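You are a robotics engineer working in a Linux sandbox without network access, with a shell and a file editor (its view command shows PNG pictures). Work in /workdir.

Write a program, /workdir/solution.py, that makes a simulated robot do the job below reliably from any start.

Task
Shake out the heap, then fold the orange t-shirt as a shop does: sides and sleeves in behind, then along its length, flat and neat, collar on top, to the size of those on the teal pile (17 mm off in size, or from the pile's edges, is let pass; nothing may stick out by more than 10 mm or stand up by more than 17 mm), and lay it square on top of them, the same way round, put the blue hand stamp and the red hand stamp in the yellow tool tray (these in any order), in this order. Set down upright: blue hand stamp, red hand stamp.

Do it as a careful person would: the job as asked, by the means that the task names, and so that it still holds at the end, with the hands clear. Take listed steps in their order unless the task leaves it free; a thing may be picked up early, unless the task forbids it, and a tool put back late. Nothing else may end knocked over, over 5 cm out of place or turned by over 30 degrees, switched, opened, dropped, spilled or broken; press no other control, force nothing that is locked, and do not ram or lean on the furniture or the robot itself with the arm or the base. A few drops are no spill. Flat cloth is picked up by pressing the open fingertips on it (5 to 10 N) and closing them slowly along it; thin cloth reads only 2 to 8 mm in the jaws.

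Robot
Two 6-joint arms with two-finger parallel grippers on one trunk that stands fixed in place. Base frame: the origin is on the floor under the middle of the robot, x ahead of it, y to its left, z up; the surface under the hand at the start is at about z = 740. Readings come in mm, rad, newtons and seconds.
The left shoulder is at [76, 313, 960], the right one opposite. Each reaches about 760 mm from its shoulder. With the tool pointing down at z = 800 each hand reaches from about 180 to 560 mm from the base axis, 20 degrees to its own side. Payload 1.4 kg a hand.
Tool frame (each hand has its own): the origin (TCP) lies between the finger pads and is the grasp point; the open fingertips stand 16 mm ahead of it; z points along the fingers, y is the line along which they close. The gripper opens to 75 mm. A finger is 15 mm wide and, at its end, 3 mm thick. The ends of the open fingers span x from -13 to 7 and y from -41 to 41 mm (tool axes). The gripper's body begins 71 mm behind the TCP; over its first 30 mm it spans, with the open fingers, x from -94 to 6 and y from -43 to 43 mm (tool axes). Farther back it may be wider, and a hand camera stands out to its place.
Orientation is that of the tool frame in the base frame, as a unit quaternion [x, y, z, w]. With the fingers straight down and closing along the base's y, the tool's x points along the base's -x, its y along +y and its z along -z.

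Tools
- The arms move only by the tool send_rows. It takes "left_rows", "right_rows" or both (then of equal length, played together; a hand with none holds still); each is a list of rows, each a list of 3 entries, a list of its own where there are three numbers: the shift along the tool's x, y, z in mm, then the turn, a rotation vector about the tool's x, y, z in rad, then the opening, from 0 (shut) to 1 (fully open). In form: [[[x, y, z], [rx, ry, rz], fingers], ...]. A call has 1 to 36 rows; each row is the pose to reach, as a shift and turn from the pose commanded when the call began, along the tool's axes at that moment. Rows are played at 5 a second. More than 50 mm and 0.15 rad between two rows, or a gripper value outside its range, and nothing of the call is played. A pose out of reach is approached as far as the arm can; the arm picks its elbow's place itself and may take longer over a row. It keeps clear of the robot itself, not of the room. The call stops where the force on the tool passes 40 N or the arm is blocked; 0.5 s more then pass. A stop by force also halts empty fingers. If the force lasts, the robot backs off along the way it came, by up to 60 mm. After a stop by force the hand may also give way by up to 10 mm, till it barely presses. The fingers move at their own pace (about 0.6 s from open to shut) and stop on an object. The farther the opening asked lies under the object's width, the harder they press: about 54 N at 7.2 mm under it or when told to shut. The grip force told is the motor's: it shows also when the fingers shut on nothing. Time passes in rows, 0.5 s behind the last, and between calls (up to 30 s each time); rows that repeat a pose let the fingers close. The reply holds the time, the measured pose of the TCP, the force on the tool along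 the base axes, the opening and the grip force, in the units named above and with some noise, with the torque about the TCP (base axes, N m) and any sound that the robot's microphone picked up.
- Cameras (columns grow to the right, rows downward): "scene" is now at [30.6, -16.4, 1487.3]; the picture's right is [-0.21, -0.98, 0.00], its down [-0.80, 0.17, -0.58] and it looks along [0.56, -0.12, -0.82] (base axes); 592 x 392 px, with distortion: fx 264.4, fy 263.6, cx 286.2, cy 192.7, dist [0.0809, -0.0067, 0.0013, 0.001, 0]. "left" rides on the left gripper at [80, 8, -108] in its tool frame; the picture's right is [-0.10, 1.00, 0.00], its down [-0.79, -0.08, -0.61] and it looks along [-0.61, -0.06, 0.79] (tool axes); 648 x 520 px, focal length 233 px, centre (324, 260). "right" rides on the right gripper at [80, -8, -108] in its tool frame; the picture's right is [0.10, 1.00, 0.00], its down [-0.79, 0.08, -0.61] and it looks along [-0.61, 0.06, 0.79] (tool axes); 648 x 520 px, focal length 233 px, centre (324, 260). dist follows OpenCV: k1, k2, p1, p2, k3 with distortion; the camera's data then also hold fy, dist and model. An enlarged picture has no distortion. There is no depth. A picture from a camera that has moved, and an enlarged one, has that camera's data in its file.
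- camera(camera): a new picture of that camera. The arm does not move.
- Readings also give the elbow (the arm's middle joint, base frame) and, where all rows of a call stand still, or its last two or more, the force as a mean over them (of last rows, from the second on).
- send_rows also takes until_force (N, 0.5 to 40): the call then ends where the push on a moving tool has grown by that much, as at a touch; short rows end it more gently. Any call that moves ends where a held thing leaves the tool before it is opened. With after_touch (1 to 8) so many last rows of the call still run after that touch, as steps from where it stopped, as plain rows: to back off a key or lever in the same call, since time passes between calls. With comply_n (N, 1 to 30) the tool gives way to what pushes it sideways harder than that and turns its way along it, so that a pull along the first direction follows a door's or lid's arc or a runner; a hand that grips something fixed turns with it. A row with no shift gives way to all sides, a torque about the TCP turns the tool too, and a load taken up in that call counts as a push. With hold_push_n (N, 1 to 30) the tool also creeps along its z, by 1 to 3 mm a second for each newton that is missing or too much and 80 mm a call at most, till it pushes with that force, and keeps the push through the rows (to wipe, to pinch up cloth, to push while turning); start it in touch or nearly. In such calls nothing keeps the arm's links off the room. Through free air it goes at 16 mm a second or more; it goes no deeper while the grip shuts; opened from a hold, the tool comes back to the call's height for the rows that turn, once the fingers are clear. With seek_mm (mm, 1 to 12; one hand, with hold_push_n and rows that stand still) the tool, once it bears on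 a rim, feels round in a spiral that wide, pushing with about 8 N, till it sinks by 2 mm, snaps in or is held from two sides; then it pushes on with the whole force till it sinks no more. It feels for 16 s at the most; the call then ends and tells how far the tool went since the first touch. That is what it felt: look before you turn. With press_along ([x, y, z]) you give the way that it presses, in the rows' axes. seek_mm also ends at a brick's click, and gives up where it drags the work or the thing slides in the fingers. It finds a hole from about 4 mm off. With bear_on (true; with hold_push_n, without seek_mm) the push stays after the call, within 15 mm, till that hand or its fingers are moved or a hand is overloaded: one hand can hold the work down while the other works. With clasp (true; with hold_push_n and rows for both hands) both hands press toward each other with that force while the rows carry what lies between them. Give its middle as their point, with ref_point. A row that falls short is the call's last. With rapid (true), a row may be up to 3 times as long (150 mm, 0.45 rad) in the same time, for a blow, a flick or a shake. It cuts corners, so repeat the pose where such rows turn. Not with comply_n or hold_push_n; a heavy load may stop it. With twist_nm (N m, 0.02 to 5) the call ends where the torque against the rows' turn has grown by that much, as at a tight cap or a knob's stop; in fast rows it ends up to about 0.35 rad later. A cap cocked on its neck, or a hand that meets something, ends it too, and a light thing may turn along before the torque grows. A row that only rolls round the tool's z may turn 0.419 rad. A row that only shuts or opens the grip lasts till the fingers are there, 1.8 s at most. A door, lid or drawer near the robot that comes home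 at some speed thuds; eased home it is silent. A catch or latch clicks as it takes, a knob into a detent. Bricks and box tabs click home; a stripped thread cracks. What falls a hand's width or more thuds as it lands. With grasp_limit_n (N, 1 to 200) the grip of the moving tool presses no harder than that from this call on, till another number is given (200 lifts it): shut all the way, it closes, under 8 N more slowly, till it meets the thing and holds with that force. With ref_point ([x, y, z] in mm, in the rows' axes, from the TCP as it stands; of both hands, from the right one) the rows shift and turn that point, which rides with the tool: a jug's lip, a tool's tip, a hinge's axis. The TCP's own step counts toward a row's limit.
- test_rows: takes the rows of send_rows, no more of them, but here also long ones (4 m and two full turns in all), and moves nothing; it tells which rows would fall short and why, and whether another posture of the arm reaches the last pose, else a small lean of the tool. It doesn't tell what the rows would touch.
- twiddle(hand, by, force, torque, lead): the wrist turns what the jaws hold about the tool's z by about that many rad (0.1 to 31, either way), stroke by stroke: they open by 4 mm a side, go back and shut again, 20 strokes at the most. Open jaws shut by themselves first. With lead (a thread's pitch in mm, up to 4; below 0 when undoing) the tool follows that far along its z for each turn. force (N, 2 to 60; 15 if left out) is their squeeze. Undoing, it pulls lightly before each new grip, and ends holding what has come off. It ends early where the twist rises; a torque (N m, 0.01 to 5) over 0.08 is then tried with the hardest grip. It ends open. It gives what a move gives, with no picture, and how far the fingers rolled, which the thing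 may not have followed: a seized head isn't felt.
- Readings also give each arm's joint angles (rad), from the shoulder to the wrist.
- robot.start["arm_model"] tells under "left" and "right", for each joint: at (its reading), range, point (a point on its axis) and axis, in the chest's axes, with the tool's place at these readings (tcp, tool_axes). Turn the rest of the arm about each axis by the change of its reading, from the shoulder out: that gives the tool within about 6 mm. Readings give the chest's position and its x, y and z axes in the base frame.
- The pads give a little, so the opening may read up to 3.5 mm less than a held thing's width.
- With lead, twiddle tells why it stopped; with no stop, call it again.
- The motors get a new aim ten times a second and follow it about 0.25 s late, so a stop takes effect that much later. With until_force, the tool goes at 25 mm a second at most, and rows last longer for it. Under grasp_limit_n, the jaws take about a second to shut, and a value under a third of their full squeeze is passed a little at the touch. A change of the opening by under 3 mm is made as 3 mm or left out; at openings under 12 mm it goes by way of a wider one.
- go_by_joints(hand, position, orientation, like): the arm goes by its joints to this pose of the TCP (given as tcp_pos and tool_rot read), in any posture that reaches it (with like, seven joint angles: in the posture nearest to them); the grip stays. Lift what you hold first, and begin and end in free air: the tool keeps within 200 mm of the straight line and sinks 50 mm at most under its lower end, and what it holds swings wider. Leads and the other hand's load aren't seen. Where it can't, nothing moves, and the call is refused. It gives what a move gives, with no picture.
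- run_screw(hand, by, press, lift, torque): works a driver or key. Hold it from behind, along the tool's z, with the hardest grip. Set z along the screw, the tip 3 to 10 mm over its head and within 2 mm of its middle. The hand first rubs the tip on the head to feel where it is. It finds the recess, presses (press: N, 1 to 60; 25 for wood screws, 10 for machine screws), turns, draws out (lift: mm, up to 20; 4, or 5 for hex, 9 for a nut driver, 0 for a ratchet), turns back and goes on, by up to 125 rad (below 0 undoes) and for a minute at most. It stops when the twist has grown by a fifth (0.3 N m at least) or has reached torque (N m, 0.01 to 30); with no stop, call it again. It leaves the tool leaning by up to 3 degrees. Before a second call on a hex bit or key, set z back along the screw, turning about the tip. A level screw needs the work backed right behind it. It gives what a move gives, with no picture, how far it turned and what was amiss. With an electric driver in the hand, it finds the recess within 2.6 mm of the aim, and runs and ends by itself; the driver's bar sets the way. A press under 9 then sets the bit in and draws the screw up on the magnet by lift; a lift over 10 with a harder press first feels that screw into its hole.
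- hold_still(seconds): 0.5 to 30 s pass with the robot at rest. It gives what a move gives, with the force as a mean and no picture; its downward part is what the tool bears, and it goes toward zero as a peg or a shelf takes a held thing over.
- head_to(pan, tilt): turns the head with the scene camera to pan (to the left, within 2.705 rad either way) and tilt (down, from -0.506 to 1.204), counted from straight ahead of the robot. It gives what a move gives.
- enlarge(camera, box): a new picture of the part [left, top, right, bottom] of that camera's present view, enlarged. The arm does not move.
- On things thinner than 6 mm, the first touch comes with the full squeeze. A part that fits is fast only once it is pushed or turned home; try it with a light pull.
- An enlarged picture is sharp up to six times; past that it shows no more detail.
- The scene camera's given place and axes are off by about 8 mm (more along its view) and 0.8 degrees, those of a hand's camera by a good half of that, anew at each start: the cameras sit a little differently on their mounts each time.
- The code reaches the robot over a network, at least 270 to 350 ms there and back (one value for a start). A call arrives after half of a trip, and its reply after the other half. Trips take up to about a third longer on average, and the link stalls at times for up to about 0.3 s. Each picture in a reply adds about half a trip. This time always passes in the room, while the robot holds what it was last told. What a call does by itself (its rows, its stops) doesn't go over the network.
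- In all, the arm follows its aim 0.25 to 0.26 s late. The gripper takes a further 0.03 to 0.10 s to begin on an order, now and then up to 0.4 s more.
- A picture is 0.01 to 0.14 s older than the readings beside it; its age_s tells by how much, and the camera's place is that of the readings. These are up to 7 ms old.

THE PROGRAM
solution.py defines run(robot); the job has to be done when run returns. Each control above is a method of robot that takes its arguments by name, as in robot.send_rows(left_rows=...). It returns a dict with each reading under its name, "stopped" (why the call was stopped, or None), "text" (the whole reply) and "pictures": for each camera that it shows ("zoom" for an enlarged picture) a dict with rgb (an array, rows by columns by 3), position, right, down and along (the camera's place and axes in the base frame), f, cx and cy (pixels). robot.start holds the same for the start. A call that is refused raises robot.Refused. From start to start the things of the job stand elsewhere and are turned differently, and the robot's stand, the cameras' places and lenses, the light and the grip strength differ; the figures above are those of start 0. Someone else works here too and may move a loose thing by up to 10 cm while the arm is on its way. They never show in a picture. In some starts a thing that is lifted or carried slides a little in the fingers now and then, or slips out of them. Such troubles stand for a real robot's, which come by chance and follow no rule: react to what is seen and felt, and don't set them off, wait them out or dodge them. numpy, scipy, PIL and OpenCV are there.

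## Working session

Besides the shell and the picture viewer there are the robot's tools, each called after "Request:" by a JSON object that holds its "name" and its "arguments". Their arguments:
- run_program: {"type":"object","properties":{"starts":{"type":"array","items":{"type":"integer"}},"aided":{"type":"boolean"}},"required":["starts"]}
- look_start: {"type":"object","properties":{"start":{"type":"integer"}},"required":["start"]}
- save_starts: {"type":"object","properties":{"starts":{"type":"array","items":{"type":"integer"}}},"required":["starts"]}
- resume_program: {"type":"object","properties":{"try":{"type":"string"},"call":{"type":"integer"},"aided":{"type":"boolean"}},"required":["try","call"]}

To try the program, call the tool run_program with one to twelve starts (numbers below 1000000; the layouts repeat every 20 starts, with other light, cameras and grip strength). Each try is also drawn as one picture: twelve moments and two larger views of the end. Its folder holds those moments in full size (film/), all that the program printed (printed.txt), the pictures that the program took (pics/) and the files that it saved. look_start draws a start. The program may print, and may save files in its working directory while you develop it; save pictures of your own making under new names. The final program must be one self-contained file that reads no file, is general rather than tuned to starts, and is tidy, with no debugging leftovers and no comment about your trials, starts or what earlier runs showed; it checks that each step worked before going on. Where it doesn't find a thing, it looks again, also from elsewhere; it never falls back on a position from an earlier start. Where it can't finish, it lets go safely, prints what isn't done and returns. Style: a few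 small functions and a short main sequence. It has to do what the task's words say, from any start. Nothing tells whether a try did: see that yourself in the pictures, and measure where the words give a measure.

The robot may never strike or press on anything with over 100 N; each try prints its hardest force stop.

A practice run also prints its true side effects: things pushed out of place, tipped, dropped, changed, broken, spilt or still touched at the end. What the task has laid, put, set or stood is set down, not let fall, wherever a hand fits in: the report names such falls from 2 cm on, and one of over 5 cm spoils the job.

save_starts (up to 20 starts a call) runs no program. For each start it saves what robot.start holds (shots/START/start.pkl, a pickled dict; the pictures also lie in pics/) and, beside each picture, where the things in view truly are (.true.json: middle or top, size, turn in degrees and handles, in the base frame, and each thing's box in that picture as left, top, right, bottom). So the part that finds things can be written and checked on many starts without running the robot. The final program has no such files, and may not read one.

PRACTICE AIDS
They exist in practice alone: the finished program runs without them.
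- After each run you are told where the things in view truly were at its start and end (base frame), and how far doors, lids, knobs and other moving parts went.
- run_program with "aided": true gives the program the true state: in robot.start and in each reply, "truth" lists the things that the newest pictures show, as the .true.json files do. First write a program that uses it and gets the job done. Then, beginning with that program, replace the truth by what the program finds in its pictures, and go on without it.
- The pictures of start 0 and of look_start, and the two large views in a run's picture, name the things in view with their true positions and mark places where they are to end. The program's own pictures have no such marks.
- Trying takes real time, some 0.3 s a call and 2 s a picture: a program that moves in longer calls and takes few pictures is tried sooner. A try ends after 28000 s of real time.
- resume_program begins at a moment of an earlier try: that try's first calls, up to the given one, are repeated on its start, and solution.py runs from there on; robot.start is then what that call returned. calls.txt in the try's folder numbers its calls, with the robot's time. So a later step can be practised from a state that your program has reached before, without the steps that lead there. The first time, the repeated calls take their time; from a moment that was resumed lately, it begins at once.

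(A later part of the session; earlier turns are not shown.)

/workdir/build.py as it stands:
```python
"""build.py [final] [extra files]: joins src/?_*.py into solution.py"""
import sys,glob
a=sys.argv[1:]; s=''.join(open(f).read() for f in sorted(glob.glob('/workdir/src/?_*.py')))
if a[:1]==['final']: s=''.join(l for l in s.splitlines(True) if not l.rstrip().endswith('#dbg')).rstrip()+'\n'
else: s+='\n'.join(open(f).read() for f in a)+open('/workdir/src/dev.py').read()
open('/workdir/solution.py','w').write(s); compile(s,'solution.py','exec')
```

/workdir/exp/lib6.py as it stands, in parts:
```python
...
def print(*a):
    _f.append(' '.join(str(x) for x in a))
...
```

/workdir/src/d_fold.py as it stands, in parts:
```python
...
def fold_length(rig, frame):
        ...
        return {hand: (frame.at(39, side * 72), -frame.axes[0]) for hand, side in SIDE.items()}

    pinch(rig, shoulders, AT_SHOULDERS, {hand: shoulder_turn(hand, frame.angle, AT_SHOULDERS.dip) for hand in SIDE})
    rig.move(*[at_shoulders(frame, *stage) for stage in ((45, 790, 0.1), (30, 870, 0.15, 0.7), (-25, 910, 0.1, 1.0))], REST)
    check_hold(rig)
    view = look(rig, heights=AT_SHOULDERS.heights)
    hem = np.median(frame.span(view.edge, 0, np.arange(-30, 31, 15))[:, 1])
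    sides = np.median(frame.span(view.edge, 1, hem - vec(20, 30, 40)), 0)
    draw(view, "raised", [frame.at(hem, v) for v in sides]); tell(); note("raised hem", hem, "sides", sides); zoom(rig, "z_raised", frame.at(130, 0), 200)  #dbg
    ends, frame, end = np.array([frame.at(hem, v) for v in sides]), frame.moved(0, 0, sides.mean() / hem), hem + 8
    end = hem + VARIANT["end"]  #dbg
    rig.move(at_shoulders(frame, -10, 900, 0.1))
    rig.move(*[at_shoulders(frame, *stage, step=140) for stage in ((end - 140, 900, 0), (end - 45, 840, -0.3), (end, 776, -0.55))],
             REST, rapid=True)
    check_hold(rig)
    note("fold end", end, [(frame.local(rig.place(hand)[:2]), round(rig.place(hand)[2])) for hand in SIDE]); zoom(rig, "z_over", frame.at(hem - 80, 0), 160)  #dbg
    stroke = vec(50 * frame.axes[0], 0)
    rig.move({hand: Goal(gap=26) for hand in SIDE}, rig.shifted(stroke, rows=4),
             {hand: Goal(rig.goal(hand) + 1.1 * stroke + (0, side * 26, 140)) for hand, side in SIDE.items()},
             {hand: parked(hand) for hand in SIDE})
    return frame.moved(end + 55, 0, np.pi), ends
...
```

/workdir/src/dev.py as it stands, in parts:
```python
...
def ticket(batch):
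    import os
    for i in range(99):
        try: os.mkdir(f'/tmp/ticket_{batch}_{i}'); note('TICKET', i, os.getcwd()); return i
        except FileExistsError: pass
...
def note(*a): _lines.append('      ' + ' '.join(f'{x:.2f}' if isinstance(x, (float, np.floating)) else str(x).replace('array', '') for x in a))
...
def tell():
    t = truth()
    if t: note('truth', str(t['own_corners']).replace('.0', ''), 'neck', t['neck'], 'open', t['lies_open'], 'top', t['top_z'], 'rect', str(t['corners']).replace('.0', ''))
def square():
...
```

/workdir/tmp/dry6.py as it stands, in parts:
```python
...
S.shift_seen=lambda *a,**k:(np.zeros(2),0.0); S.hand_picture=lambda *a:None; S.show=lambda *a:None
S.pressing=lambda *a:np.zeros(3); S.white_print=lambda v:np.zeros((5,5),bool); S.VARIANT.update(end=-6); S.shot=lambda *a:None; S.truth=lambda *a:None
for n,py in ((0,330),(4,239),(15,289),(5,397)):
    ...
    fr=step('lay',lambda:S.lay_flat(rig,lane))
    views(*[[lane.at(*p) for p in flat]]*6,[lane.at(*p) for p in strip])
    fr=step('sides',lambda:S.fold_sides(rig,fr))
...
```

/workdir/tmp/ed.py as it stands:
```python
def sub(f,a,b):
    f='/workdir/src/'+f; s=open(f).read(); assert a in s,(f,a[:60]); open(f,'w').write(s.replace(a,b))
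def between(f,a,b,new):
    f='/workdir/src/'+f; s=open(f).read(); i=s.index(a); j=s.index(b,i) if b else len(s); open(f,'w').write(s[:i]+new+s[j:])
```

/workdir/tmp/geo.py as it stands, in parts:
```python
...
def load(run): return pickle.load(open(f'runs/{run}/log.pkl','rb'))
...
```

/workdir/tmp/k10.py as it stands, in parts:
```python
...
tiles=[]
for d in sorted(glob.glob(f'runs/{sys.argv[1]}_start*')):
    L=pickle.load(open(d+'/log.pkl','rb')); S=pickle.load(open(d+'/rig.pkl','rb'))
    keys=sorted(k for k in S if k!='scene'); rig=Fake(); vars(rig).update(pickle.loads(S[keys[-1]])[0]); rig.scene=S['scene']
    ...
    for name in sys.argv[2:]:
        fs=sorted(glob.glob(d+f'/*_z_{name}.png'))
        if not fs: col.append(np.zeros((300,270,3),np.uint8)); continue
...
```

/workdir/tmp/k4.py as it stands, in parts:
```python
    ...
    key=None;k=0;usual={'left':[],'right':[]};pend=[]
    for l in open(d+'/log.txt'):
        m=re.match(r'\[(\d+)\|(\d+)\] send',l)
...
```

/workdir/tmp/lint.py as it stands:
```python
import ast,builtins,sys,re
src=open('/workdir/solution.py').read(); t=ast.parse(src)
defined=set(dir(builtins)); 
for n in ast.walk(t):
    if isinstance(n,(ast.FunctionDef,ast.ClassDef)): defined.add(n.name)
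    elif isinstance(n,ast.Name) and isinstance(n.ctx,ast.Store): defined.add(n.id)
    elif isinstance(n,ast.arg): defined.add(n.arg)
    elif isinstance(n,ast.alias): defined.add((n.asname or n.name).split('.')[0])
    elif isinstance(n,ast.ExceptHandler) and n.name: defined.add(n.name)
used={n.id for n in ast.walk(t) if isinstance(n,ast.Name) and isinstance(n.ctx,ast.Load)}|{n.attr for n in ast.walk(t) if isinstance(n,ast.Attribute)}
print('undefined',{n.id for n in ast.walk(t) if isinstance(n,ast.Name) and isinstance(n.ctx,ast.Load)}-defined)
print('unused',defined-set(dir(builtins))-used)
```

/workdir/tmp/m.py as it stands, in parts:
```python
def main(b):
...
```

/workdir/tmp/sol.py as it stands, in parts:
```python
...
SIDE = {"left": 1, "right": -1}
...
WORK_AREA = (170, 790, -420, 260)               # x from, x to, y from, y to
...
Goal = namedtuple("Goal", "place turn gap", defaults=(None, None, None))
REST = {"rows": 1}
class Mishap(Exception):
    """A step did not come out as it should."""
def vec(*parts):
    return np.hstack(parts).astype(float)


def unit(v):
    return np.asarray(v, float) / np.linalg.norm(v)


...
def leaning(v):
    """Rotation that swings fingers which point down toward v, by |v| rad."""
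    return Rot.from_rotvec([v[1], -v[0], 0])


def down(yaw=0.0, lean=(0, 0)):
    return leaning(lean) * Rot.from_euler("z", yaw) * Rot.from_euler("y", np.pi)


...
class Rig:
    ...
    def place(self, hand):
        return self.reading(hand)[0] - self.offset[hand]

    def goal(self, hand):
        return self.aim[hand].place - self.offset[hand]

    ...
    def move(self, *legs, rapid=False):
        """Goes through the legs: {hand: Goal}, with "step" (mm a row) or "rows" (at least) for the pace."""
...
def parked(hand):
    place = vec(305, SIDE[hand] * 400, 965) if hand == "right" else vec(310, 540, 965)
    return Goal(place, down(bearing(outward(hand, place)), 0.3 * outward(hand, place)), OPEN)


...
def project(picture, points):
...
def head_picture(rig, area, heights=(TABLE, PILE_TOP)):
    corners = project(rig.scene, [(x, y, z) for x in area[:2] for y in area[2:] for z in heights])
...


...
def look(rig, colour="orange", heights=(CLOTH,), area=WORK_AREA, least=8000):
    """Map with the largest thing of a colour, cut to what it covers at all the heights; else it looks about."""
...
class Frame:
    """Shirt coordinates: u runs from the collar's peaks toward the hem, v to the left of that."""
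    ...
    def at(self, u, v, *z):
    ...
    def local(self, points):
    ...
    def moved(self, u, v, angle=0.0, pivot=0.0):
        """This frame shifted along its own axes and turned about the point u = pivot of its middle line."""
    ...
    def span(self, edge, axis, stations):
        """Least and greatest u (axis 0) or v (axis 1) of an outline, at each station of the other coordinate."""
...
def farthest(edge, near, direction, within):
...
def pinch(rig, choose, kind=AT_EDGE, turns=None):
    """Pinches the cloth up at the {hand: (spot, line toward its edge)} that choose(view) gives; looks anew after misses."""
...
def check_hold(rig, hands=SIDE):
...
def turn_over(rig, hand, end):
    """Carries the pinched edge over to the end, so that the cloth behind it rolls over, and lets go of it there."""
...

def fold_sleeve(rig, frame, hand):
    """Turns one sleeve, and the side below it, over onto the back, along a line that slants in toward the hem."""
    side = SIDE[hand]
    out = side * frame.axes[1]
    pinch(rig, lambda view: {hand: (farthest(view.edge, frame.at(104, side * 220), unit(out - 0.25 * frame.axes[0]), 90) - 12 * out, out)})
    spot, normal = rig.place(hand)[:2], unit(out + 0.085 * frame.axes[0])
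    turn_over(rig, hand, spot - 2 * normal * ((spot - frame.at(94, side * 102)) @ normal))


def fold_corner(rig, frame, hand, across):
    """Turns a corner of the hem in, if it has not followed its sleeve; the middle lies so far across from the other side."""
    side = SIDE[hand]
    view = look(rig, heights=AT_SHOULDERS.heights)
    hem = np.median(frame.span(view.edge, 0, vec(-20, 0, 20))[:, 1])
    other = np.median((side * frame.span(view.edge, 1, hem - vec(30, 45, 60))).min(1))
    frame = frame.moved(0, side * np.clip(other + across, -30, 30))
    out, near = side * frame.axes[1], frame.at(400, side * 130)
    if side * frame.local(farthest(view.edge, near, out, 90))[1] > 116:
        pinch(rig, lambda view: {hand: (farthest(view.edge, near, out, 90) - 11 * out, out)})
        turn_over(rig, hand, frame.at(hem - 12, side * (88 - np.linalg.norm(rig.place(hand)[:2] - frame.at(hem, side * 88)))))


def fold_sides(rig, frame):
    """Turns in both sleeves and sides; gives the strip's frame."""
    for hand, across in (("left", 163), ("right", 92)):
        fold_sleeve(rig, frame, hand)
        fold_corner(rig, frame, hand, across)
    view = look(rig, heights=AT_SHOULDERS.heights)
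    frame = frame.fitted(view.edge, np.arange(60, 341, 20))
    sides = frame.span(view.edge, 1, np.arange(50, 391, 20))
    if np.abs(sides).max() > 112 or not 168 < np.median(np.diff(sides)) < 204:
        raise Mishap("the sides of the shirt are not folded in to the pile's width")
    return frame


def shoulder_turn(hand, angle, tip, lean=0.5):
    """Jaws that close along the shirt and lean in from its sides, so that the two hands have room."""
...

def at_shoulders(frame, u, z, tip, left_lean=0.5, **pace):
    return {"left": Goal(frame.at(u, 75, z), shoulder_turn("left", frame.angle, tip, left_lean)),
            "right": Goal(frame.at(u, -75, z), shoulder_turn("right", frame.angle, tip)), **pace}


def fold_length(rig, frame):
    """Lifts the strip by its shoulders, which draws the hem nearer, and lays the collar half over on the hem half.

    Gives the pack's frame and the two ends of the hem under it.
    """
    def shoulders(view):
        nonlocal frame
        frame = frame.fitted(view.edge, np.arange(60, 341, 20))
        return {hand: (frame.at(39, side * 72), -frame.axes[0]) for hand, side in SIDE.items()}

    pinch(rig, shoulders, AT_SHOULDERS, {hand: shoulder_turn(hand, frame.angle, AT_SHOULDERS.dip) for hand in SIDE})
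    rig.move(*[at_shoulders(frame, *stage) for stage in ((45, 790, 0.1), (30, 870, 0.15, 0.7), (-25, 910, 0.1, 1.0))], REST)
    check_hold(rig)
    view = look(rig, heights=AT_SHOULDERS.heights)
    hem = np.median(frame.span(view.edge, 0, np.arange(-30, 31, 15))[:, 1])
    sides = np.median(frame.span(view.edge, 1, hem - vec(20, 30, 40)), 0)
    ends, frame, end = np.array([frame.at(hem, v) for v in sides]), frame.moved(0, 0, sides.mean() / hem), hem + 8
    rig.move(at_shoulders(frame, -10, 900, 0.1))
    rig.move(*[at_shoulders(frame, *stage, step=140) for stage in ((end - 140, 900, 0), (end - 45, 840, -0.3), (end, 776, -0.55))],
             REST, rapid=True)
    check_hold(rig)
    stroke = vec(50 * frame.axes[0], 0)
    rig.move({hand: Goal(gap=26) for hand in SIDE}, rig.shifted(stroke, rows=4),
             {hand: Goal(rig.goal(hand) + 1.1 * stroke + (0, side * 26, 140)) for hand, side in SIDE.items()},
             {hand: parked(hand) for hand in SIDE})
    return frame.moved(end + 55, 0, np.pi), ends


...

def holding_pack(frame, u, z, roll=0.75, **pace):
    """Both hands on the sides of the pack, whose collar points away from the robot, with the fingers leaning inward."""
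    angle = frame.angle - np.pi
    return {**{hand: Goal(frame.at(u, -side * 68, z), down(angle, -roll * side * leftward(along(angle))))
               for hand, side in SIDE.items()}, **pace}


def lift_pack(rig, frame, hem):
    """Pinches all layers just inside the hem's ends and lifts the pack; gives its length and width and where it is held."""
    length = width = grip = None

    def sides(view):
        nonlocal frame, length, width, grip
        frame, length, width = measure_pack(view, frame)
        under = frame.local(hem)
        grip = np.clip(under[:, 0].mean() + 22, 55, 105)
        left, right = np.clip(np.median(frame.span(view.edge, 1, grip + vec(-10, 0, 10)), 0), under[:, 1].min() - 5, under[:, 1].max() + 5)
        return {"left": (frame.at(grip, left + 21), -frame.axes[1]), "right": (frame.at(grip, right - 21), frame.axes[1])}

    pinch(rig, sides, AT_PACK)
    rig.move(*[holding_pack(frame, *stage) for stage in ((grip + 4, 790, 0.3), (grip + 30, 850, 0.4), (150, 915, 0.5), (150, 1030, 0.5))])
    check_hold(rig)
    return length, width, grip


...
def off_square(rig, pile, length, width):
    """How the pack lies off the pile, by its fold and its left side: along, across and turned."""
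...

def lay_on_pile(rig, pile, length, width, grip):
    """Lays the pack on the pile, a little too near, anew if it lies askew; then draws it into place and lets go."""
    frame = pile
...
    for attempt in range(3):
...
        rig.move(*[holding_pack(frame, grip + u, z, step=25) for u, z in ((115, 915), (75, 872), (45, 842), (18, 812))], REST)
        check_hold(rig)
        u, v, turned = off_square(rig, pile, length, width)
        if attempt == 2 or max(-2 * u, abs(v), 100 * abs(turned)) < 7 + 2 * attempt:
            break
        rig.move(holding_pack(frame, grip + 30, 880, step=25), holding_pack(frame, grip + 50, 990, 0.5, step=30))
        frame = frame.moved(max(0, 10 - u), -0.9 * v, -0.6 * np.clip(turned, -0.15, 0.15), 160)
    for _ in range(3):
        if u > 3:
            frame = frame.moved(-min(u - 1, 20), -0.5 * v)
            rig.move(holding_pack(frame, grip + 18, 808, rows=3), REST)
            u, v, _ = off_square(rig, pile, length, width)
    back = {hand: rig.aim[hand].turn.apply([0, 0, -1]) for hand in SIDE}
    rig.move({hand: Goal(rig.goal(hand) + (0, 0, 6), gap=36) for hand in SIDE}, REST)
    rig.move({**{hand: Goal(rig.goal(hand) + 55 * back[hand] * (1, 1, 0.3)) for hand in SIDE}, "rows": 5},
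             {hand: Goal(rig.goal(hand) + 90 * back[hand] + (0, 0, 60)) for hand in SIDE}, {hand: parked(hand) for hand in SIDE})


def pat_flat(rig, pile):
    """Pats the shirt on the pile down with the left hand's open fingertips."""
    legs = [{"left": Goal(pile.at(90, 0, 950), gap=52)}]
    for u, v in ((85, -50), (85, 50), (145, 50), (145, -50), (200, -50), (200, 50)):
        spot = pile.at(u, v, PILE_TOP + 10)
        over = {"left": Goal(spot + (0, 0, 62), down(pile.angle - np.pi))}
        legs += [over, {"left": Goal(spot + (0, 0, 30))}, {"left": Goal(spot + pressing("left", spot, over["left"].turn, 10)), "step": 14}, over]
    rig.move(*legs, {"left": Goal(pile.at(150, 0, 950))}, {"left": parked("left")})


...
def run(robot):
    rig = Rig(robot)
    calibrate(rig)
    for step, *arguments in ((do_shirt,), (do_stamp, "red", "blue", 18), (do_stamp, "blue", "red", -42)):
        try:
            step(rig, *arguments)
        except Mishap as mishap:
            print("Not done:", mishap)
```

View /workdir/tmp/s.png

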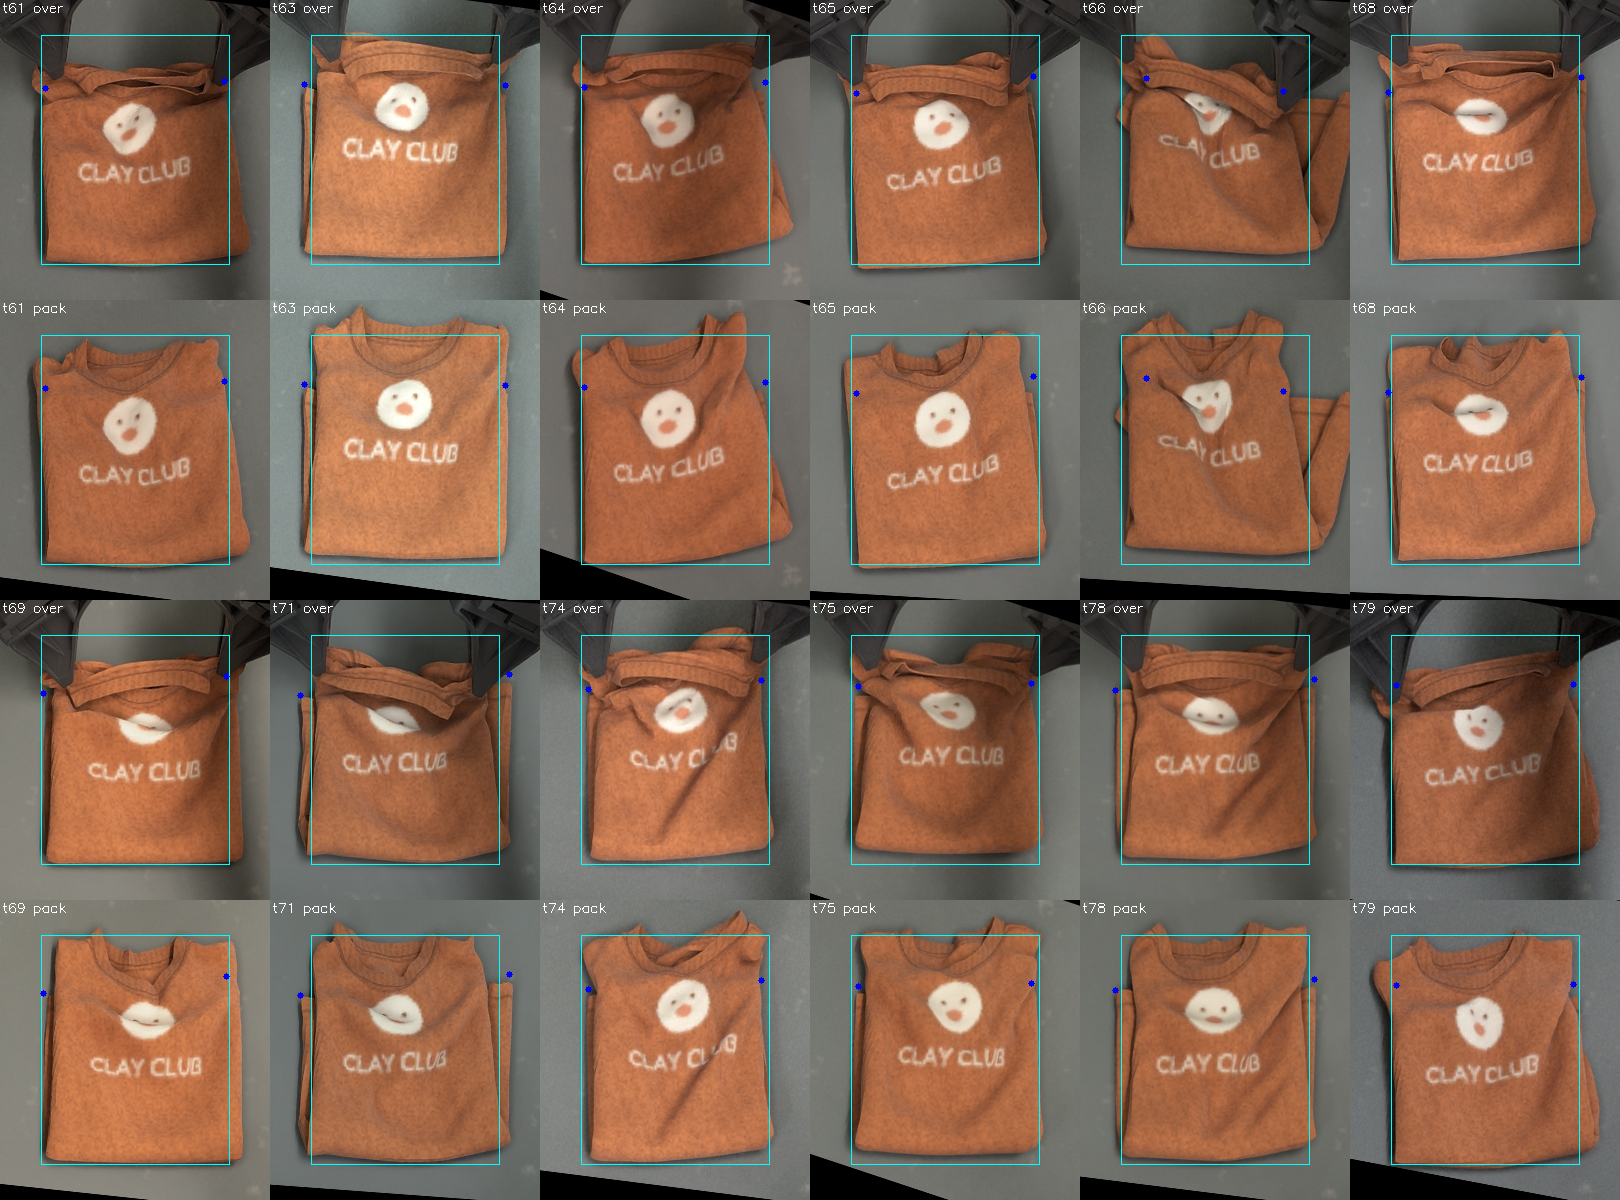

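```bash
cd /workdir && cat > tmp/k11.py <<'EOF'
import sys,re,glob,pickle,os; sys.path.insert(0,'tmp')
from sol import *
np.set_printoptions(precision=0,suppress=True,linewidth=200)
for d in sorted(glob.glob(f'runs/{sys.argv[1]}_start*')):
    L=pickle.load(open(d+'/log.pkl','rb')); txt=open(d+'/log.txt').read()
    m=re.search(r'strip \[ *([-\d.]+) +([-\d.]+) *\] ([-\d.]+)',txt); fr=Frame(vec(float(m[1]),float(m[2])),float(m[3]))
    def T(name):
        n=int(os.path.basename(sorted(glob.glob(d+f'/*_z_{name}.png'))[0])[:3])+1
        return [t for t in L[n][1]['truth'] if 'orange' in t['name']][0]
    s,r,o=T('strip'),T('raised'),T('over'); loc=lambda p:fr.local(vec(p[:2]))
    i=txt.index('raised hem'); errs=re.findall(r'([lr]) goal \[(.*?)\] z \[(.*?)\] err \[(.*?)\] F \[(.*?)\]',txt[:i])[-2:]
    print(d[-2:],'neck',loc(s['neck']),loc(r['neck']),r['neck'][2],'hem',np.mean([loc(c) for c in s['own_corners'][:2]],0),np.mean([loc(c) for c in r['own_corners'][:2]],0),np.mean([loc(c) for c in o['own_corners'][:2]],0),[(e[0],' '.join(e[2].split()),' '.join(e[3].split())) for e in errs])
EOF
python3 tmp/k11.py 061
```

```text
61 neck [ 1. -4.] [-49.  -6.] 918.0 hem [409.  11.] [250. -10.] [249. -11.] [('l', '0.2 -0.8 -0.5', '2.7 1.7 -2.5'), ('r', '0. 0.5 -0.9', '1.1 1.6 -3.7')]
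63 neck [ 6. 12.] [-54.  18.] 915.0 hem [418.   9.] [252.  12.] [254.  10.] [('l', '0.2 -0.8 -0.5', '0.3 -1.4 -2.8'), ('r', '0. 0.5 -0.9', '-0.2 3.5 -2.1')]
64 neck [16.  4.] [-33.  12.] 908.0 hem [419.  26.] [275.  24.] [277.  27.] [('l', '0.4 -0.8 -0.5', '0.8 0.5 -6.1'), ('r', '0. 0.5 -0.9', '-1.4 2.3 -3.9')]
65 neck [36. -7.] [-21.   4.] 910.0 hem [443. -38.] [272. -55.] [275. -55.] [('l', '0.2 -0.8 -0.5', '2.8 1.9 -2.7'), ('r', '0. 0.5 -0.9', '-0.4 2.7 -4.3')]
66 neck [18. -6.] [-31.  -3.] 910.0 hem [424. -21.] [260. -40.] [263. -39.] [('l', '0.1 -0.8 -0.5', '3.7 -1. 2.'), ('r', '0.1 0.5 -0.9', '0.2 1.3 -5.3')]
68 neck [ 17. -22.] [-34. -19.] 927.0 hem [425. -38.] [266. -56.] [270. -57.] [('l', '0.2 -0.8 -0.5', '1.9 -1.5 -0.4'), ('r', '0. 0.5 -0.9', '-1.3 1.2 -3.1')]
69 neck [ 35. -11.] [-20. -12.] 898.0 hem [445.  -3.] [283. -32.] [284. -34.] [('l', '0.2 -0.8 -0.5', '2.4 2.7 -4.7'), ('r', '0. 0.5 -0.9', '-0.3 -0.1 -4.7')]
71 neck [3. 3.] [-49.  13.] 906.0 hem [408. -37.] [242. -56.] [243. -55.] [('l', '0.2 -0.8 -0.5', '1.5 0.8 -1.3'), ('r', '0. 0.5 -0.9', '1.1 1.8 -0.7')]
74 neck [13. -4.] [-43.   4.] 906.0 hem [426.  27.] [258.  11.] [259.  12.] [('l', '0.2 -0.8 -0.5', '1.9 -0.8 -1.'), ('r', '0. 0.5 -0.9', '-0.9 2.3 -4.7')]
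75 neck [19. -3.] [-35.  -4.] 913.0 hem [425.  -8.] [261. -10.] [264.  -8.] [('l', '0.4 -0.8 -0.5', '1. -0.2 -4.6'), ('r', '0. 0.5 -0.9', '-1.3 0.9 -4.2')]
78 neck [7. 9.] [-49.  12.] 913.0 hem [415. -19.] [257. -28.] [258. -25.] [('l', '0.2 -0.8 -0.5', '1.9 0.5 -2.1'), ('r', '0. 0.5 -0.9', '-1.6 2.9 -3.4')]
79 neck [  5. -13.] [-49.  -9.] 909.0 hem [415.   9.] [250.  -2.] [248.  -2.] [('l', '0.2 -0.8 -0.5', '2.4 0.7 -2.6'), ('r', '0. 0.5 -0.9', '0.5 -0.4 -3.6')]
```

```bash
cd /workdir && cat > tmp/k12.py <<'EOF'
import sys,re,glob,pickle,os; sys.path.insert(0,'tmp')
from sol import *
class Fake(Rig):
    def __init__(s): pass
    def call(s,name,**k): return s.reply
tiles=[]
for d in sorted(glob.glob(f'runs/{sys.argv[1]}_start*')):
    L=pickle.load(open(d+'/log.pkl','rb')); S=pickle.load(open(d+'/rig.pkl','rb')); txt=open(d+'/log.txt').read()
    keys=sorted(k for k in S if k!='scene'); rig=Fake(); vars(rig).update(pickle.loads(S[keys[-1]])[0]); rig.scene=S['scene']
    m=re.search(r'strip \[ *([-\d.]+) +([-\d.]+) *\] ([-\d.]+)',txt)
    if not m: continue
    fr=Frame(vec(float(m[1]),float(m[2])),float(m[3])); col=[]
    for name in sys.argv[2:]:
        top={'strip':450,'flat':450}.get(name,330)
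        fs=sorted(glob.glob(d+f'/*_z_{name}.png'))
        if not fs: col.append(np.zeros((top+10,270,3),np.uint8)); continue
        n=int(os.path.basename(fs[0])[:3])+1; rig.reply=L[n][1]; pic=head_picture(rig,WORK_AREA)
        u,v=np.meshgrid(np.arange(top,-10.,-1),np.arange(135,-135.,-1),indexing='ij')
        P=fr.origin+np.stack([u,v],-1)@fr.axes
        im=cv2.remap(pic['rgb'],project(pic,np.dstack([P,np.full(u.shape,748.)])).astype(np.float32),None,1)[...,::-1].copy()
        for x in (41,229): cv2.line(im,(x,0),(x,999),(255,255,0),1)
        cv2.putText(im,d[-3:]+' '+name,(2,12),0,0.45,(255,255,255),1); col.append(im)
    tiles.append(np.vstack(col))
while len(tiles)%6: tiles.append(tiles[0]*0)
im=np.vstack([np.hstack(tiles[i:i+6]) for i in range(0,len(tiles),6)])
cv2.imwrite('tmp/s.png',cv2.resize(im,None,fx=0.85,fy=0.85,interpolation=cv2.INTER_AREA))
EOF
python3 tmp/k12.py 061 strip raised
```

```text
(no output)
```

View /workdir/tmp/s.png

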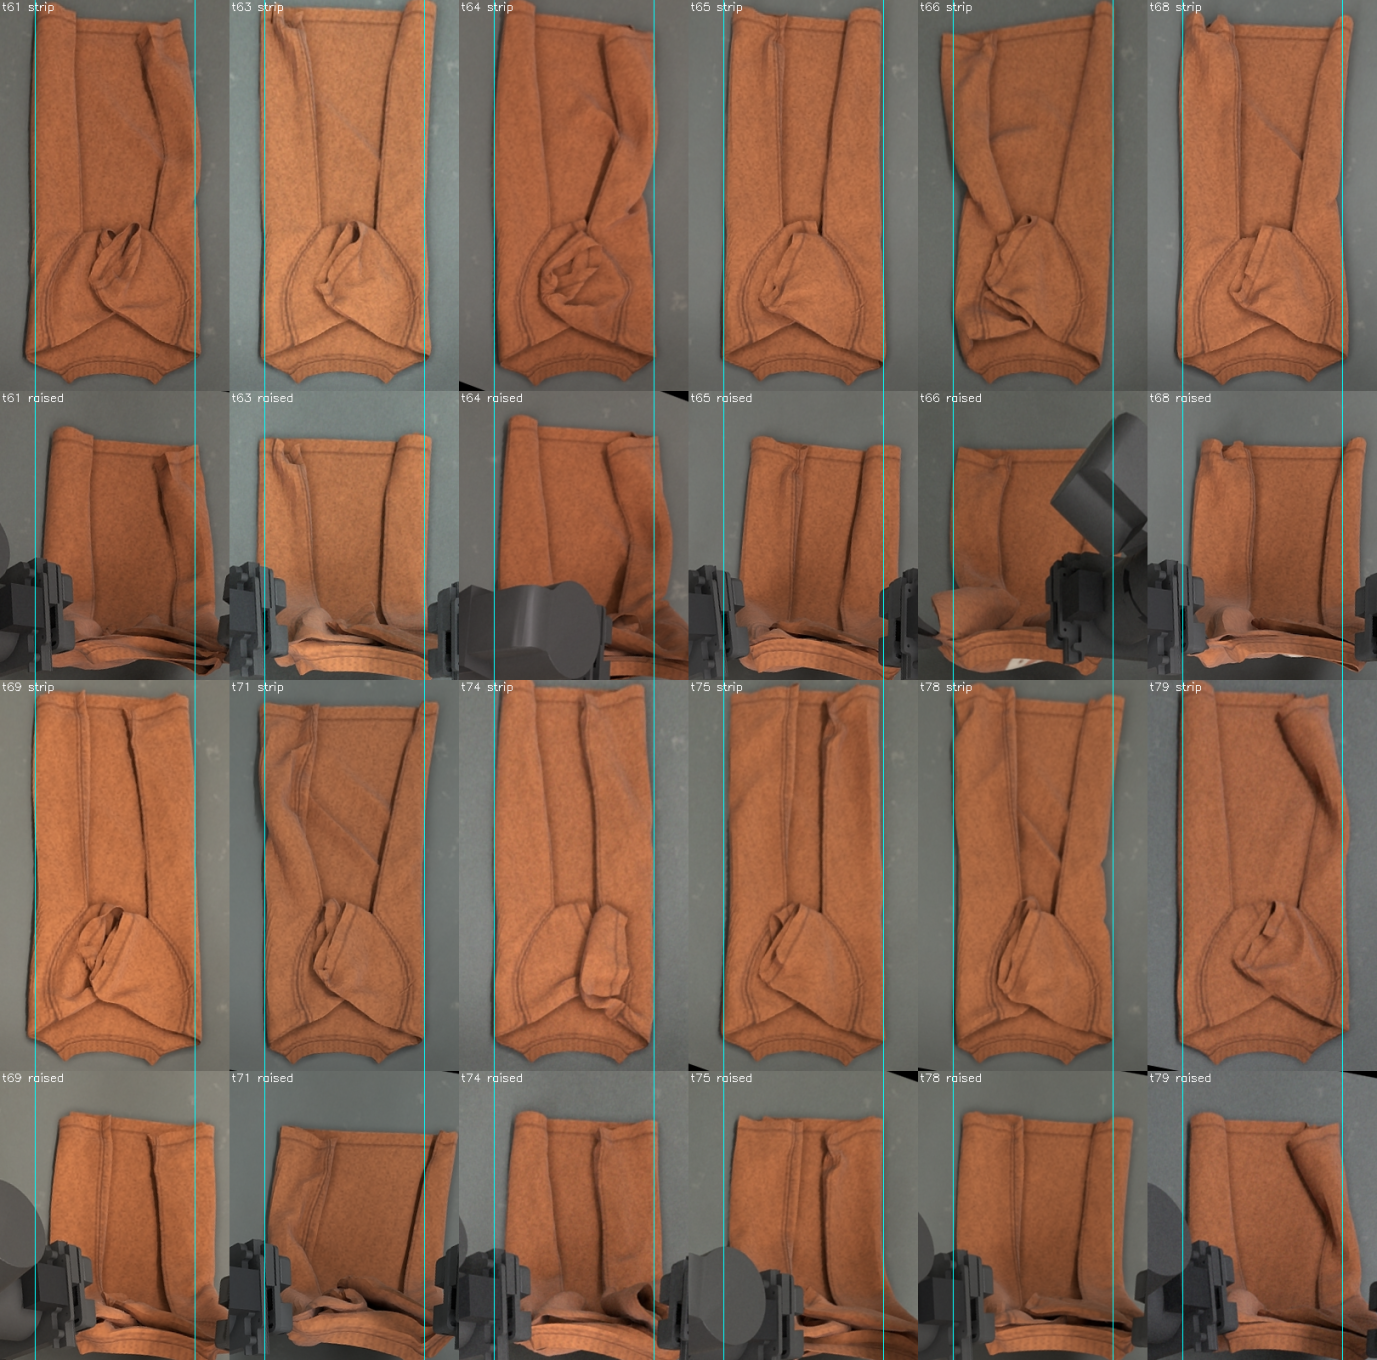

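```bash
cd /workdir && cat > tmp/e65.py <<'EOF'
import sys; sys.path.insert(0,'tmp')
from ed import *
A,B,C,D,F=[n+'.py' for n in ('a_core','b_see','c_shake','d_fold','f_main')]
between(D,'def fold_sleeve','def fold_corner','''def fold_side(rig, frame, hand):
    """Turns one side over onto the back, first near the hem and then by its sleeve, along a line that slants in toward the hem."""
    side = SIDE[hand]
    out = side * frame.axes[1]

    def seam(view):
        return frame.at(VARIANT["side"], side * ((side * frame.span(view.edge, 1, [VARIANT["side"]])).max() - 11))

    def sleeve(view):
        return farthest(view.edge, frame.at(104, side * 220), unit(out - 0.25 * frame.axes[0]), 90) - 12 * out

    flat, normal = look(rig), unit(out + 0.05 * frame.axes[0])
    for spot in (seam, sleeve):
        pinch(rig, lambda view: {hand: (spot(view), out)})
        note("sleeve", hand, frame.local(spot(flat)), frame.local(rig.place(hand)[:2]))  #dbg
        turn_over(rig, hand, spot(flat) - 2 * normal * ((spot(flat) - frame.at(94, side * 97)) @ normal))


''')
sub(D,"        fold_sleeve(rig, frame, hand)","        fold_side(rig, frame, hand)")
sub(D,'side * (88 - np.linalg.norm(rig.place(hand)[:2] - frame.at(hem, side * 88)))','side * (85 - np.linalg.norm(rig.place(hand)[:2] - frame.at(hem, side * 85)))')
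sub(D,'("right", 92)','("right", 87)')
sub(D,'if np.abs(sides).max() > 112 or not 168 < np.median(np.diff(sides)) < 204:','if np.abs(sides).max() > 125 or not 150 < np.median(np.diff(sides)) < 204:')
between(D,'def at_shoulders','def fold_length','''def at_shoulders(frame, u, z, tip, lean=0.5, **pace):
    return {**{hand: Goal(frame.at(u, side * 73, z), shoulder_turn(hand, frame.angle, tip, lean)) for hand, side in SIDE.items()}, **pace}


''')
sub(D,"frame.at(39, side * 72)","frame.at(39 + 3 * side, side * 70)")
sub(D,'''    ends, frame, end =''','''    if not 155 < sides[1] - sides[0] < 215:
        raise Mishap("the hem does not lie straight")
    ends, frame, end =''')
sub(D,'hem + 8\n    end = hem + VARIANT["end"]  #dbg\n','hem + 2\n')
between(D,'def holding_pack','def lift_pack','''def holding_pack(frame, u, z, roll=0.75, tip=0.0, **pace):
    """Both hands on the sides of the pack, with the fingers leaning inward; tipped, they hold its collar end up."""
    forward, left = -frame.axes
    return {**{hand: Goal(frame.at(u, -side * 67, z), leaning(tip * forward) * down(frame.angle - np.pi, -roll * side * left))
               for hand, side in SIDE.items()}, **pace}


''')
between(D,'def lay_on_pile','def pat_flat','''def lay_on_pile(rig, pile, length, width, grip):
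    """Lays the pack's fold on the pile, a little too near, anew if askew; draws it into place, lowers the collar and lets go."""
    frame, tip = pile, VARIANT["tip"]
    rig.move(holding_pack(frame, 140, 1030, 0.5, step=35))
    for attempt in range(3):
        rig.move(holding_pack(frame, 205, 1000, 0.5, step=35), REST)
        rig.move(*[holding_pack(frame, grip + u, z, 0.75, share * tip, step=25)
                   for u, z, share in ((115, 915, 0.2), (75, 876, 0.6), (45, 852, 1), (16, 832, 1))], REST)
        check_hold(rig)
        u, v, turned = off_square(rig, pile, length, width)
        if attempt == 2 or max(-2 * u, abs(v), 100 * abs(turned)) < 7 + 2 * attempt:
            break
        rig.move(holding_pack(frame, grip + 30, 880, 0.75, tip, step=25), holding_pack(frame, grip + 50, 990, 0.5, step=30))
        frame = frame.moved(max(0, 10 - u), -0.9 * v, -0.6 * np.clip(turned, -0.15, 0.15), 160)
    for _ in range(3):
        if u > 2:
            frame = frame.moved(-min(u, 20), -0.5 * v)
            rig.move(holding_pack(frame, grip + 16, 830, 0.75, tip, rows=3), REST)
            u, v, _ = off_square(rig, pile, length, width)
    rig.move(holding_pack(frame, grip + 14, 808, 0.75, 0.3 * tip), REST)
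    off_square(rig, pile, length, width)  #dbg
    back = {hand: rig.aim[hand].turn.apply([0, 0, -1]) for hand in SIDE}
    rig.move({hand: Goal(rig.goal(hand) + (0, 0, 6), gap=36) for hand in SIDE}, REST)
    rig.move({**{hand: Goal(rig.goal(hand) + 55 * back[hand] * (1, 1, 0.3)) for hand in SIDE}, "rows": 5},
             {hand: Goal(rig.goal(hand) + 90 * back[hand] + (0, 0, 60)) for hand in SIDE}, {hand: parked(hand) for hand in SIDE})


''')
sub(D,"down(pile.angle - np.pi))}","down(pile.angle - np.pi, 0.3 * pile.axes[0]))}")
sub(F,'''    for step, *arguments in ((do_shirt,), (do_stamp, "red", "blue", 18), (do_stamp, "blue", "red", -42)):
''','''    for step, *arguments in ((do_shirt,), (do_stamp, "red", "blue", 18), (do_stamp, "blue", "red", -42)):
        if step is do_stamp and VARIANT.get("nostamps"): break  #dbg
''')
EOF
python3 tmp/e65.py; cat > exp/e7.py <<'EOF'
CAP = [420]; VARIANT = {}; main = run
def EXTRA(rig, stage, frame): pass
def experiment(robot):
    k = ticket(62); VARIANT.update(side=(330, 390)[k % 2], tip=(0.3, 0.55)[k // 2 % 2], nostamps=1)
    main(robot)
EOF
python3 build.py exp/e7.py && python3 tmp/lint.py && sed -i 's/S.VARIANT.update(end=-6)/S.VARIANT.update(side=int(sys.argv[1]),tip=0.55)/; s/views(\*\[\[lane.at(\*p) for p in flat\]\]\*6,\[lane.at(\*p) for p in strip\])/views(*([[lane.at(*p) for p in flat]]*3+[[lane.at(*p) for p in strip]])*2)/' tmp/dry6.py && python3 tmp/dry6.py 330 2>&1 | cut -c1-170 ; python3 tmp/dry6.py 390 2>&1 | cut -c1-170 | grep -v '\^'
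```

```text
undefined set()
unused {'_', '__init__', 'experiment', '__getattr__', 'resumed'}
=== start 0
   ^ fetch calls 2 6 t 19
   ^ fetch calls 7 12 t 21
   ^ heap calls 13 17 t 14
   ^ hang calls 18 28 t 21
   ^ turn calls 29 35 t 26
   ^ hang calls 36 42 t 17
   ^ lay calls 44 54 t 31
   ^ sides calls 55 74 t 64
   ^ length calls 75 83 t 28
   ^ side calls 84 83 t 0
   ^ lift calls 84 89 t 16
   ^ pile calls 90 101 t 29
   ^ pat calls 102 103 t 16
   ^ peek calls 104 103 t 0
   ^ stamp (620, 230) calls 104 113 t 23
   ^ stamp (527, 240) calls 114 123 t 22
   ^ stamp (556, 274) calls 124 133 t 22
   ^ stamp (640, 270) calls 134 143 t 23
=== start 4
call 80 8 rows; worst (np.float64(-1.06), 36, 'right', 9, array([ 270., -237.,  892.]))
call 81 8 rows; worst (np.float64(-0.94), 36, 'right', 3, array([ 251., -243.,  907.]))
=== start 15
=== start 5
=== start 0
=== start 4
call 80 8 rows; worst (np.float64(-1.06), 36, 'right', 9, array([ 270., -237.,  892.]))
call 81 8 rows; worst (np.float64(-0.94), 36, 'right', 3, array([ 251., -243.,  907.]))
=== start 15
=== start 5
```

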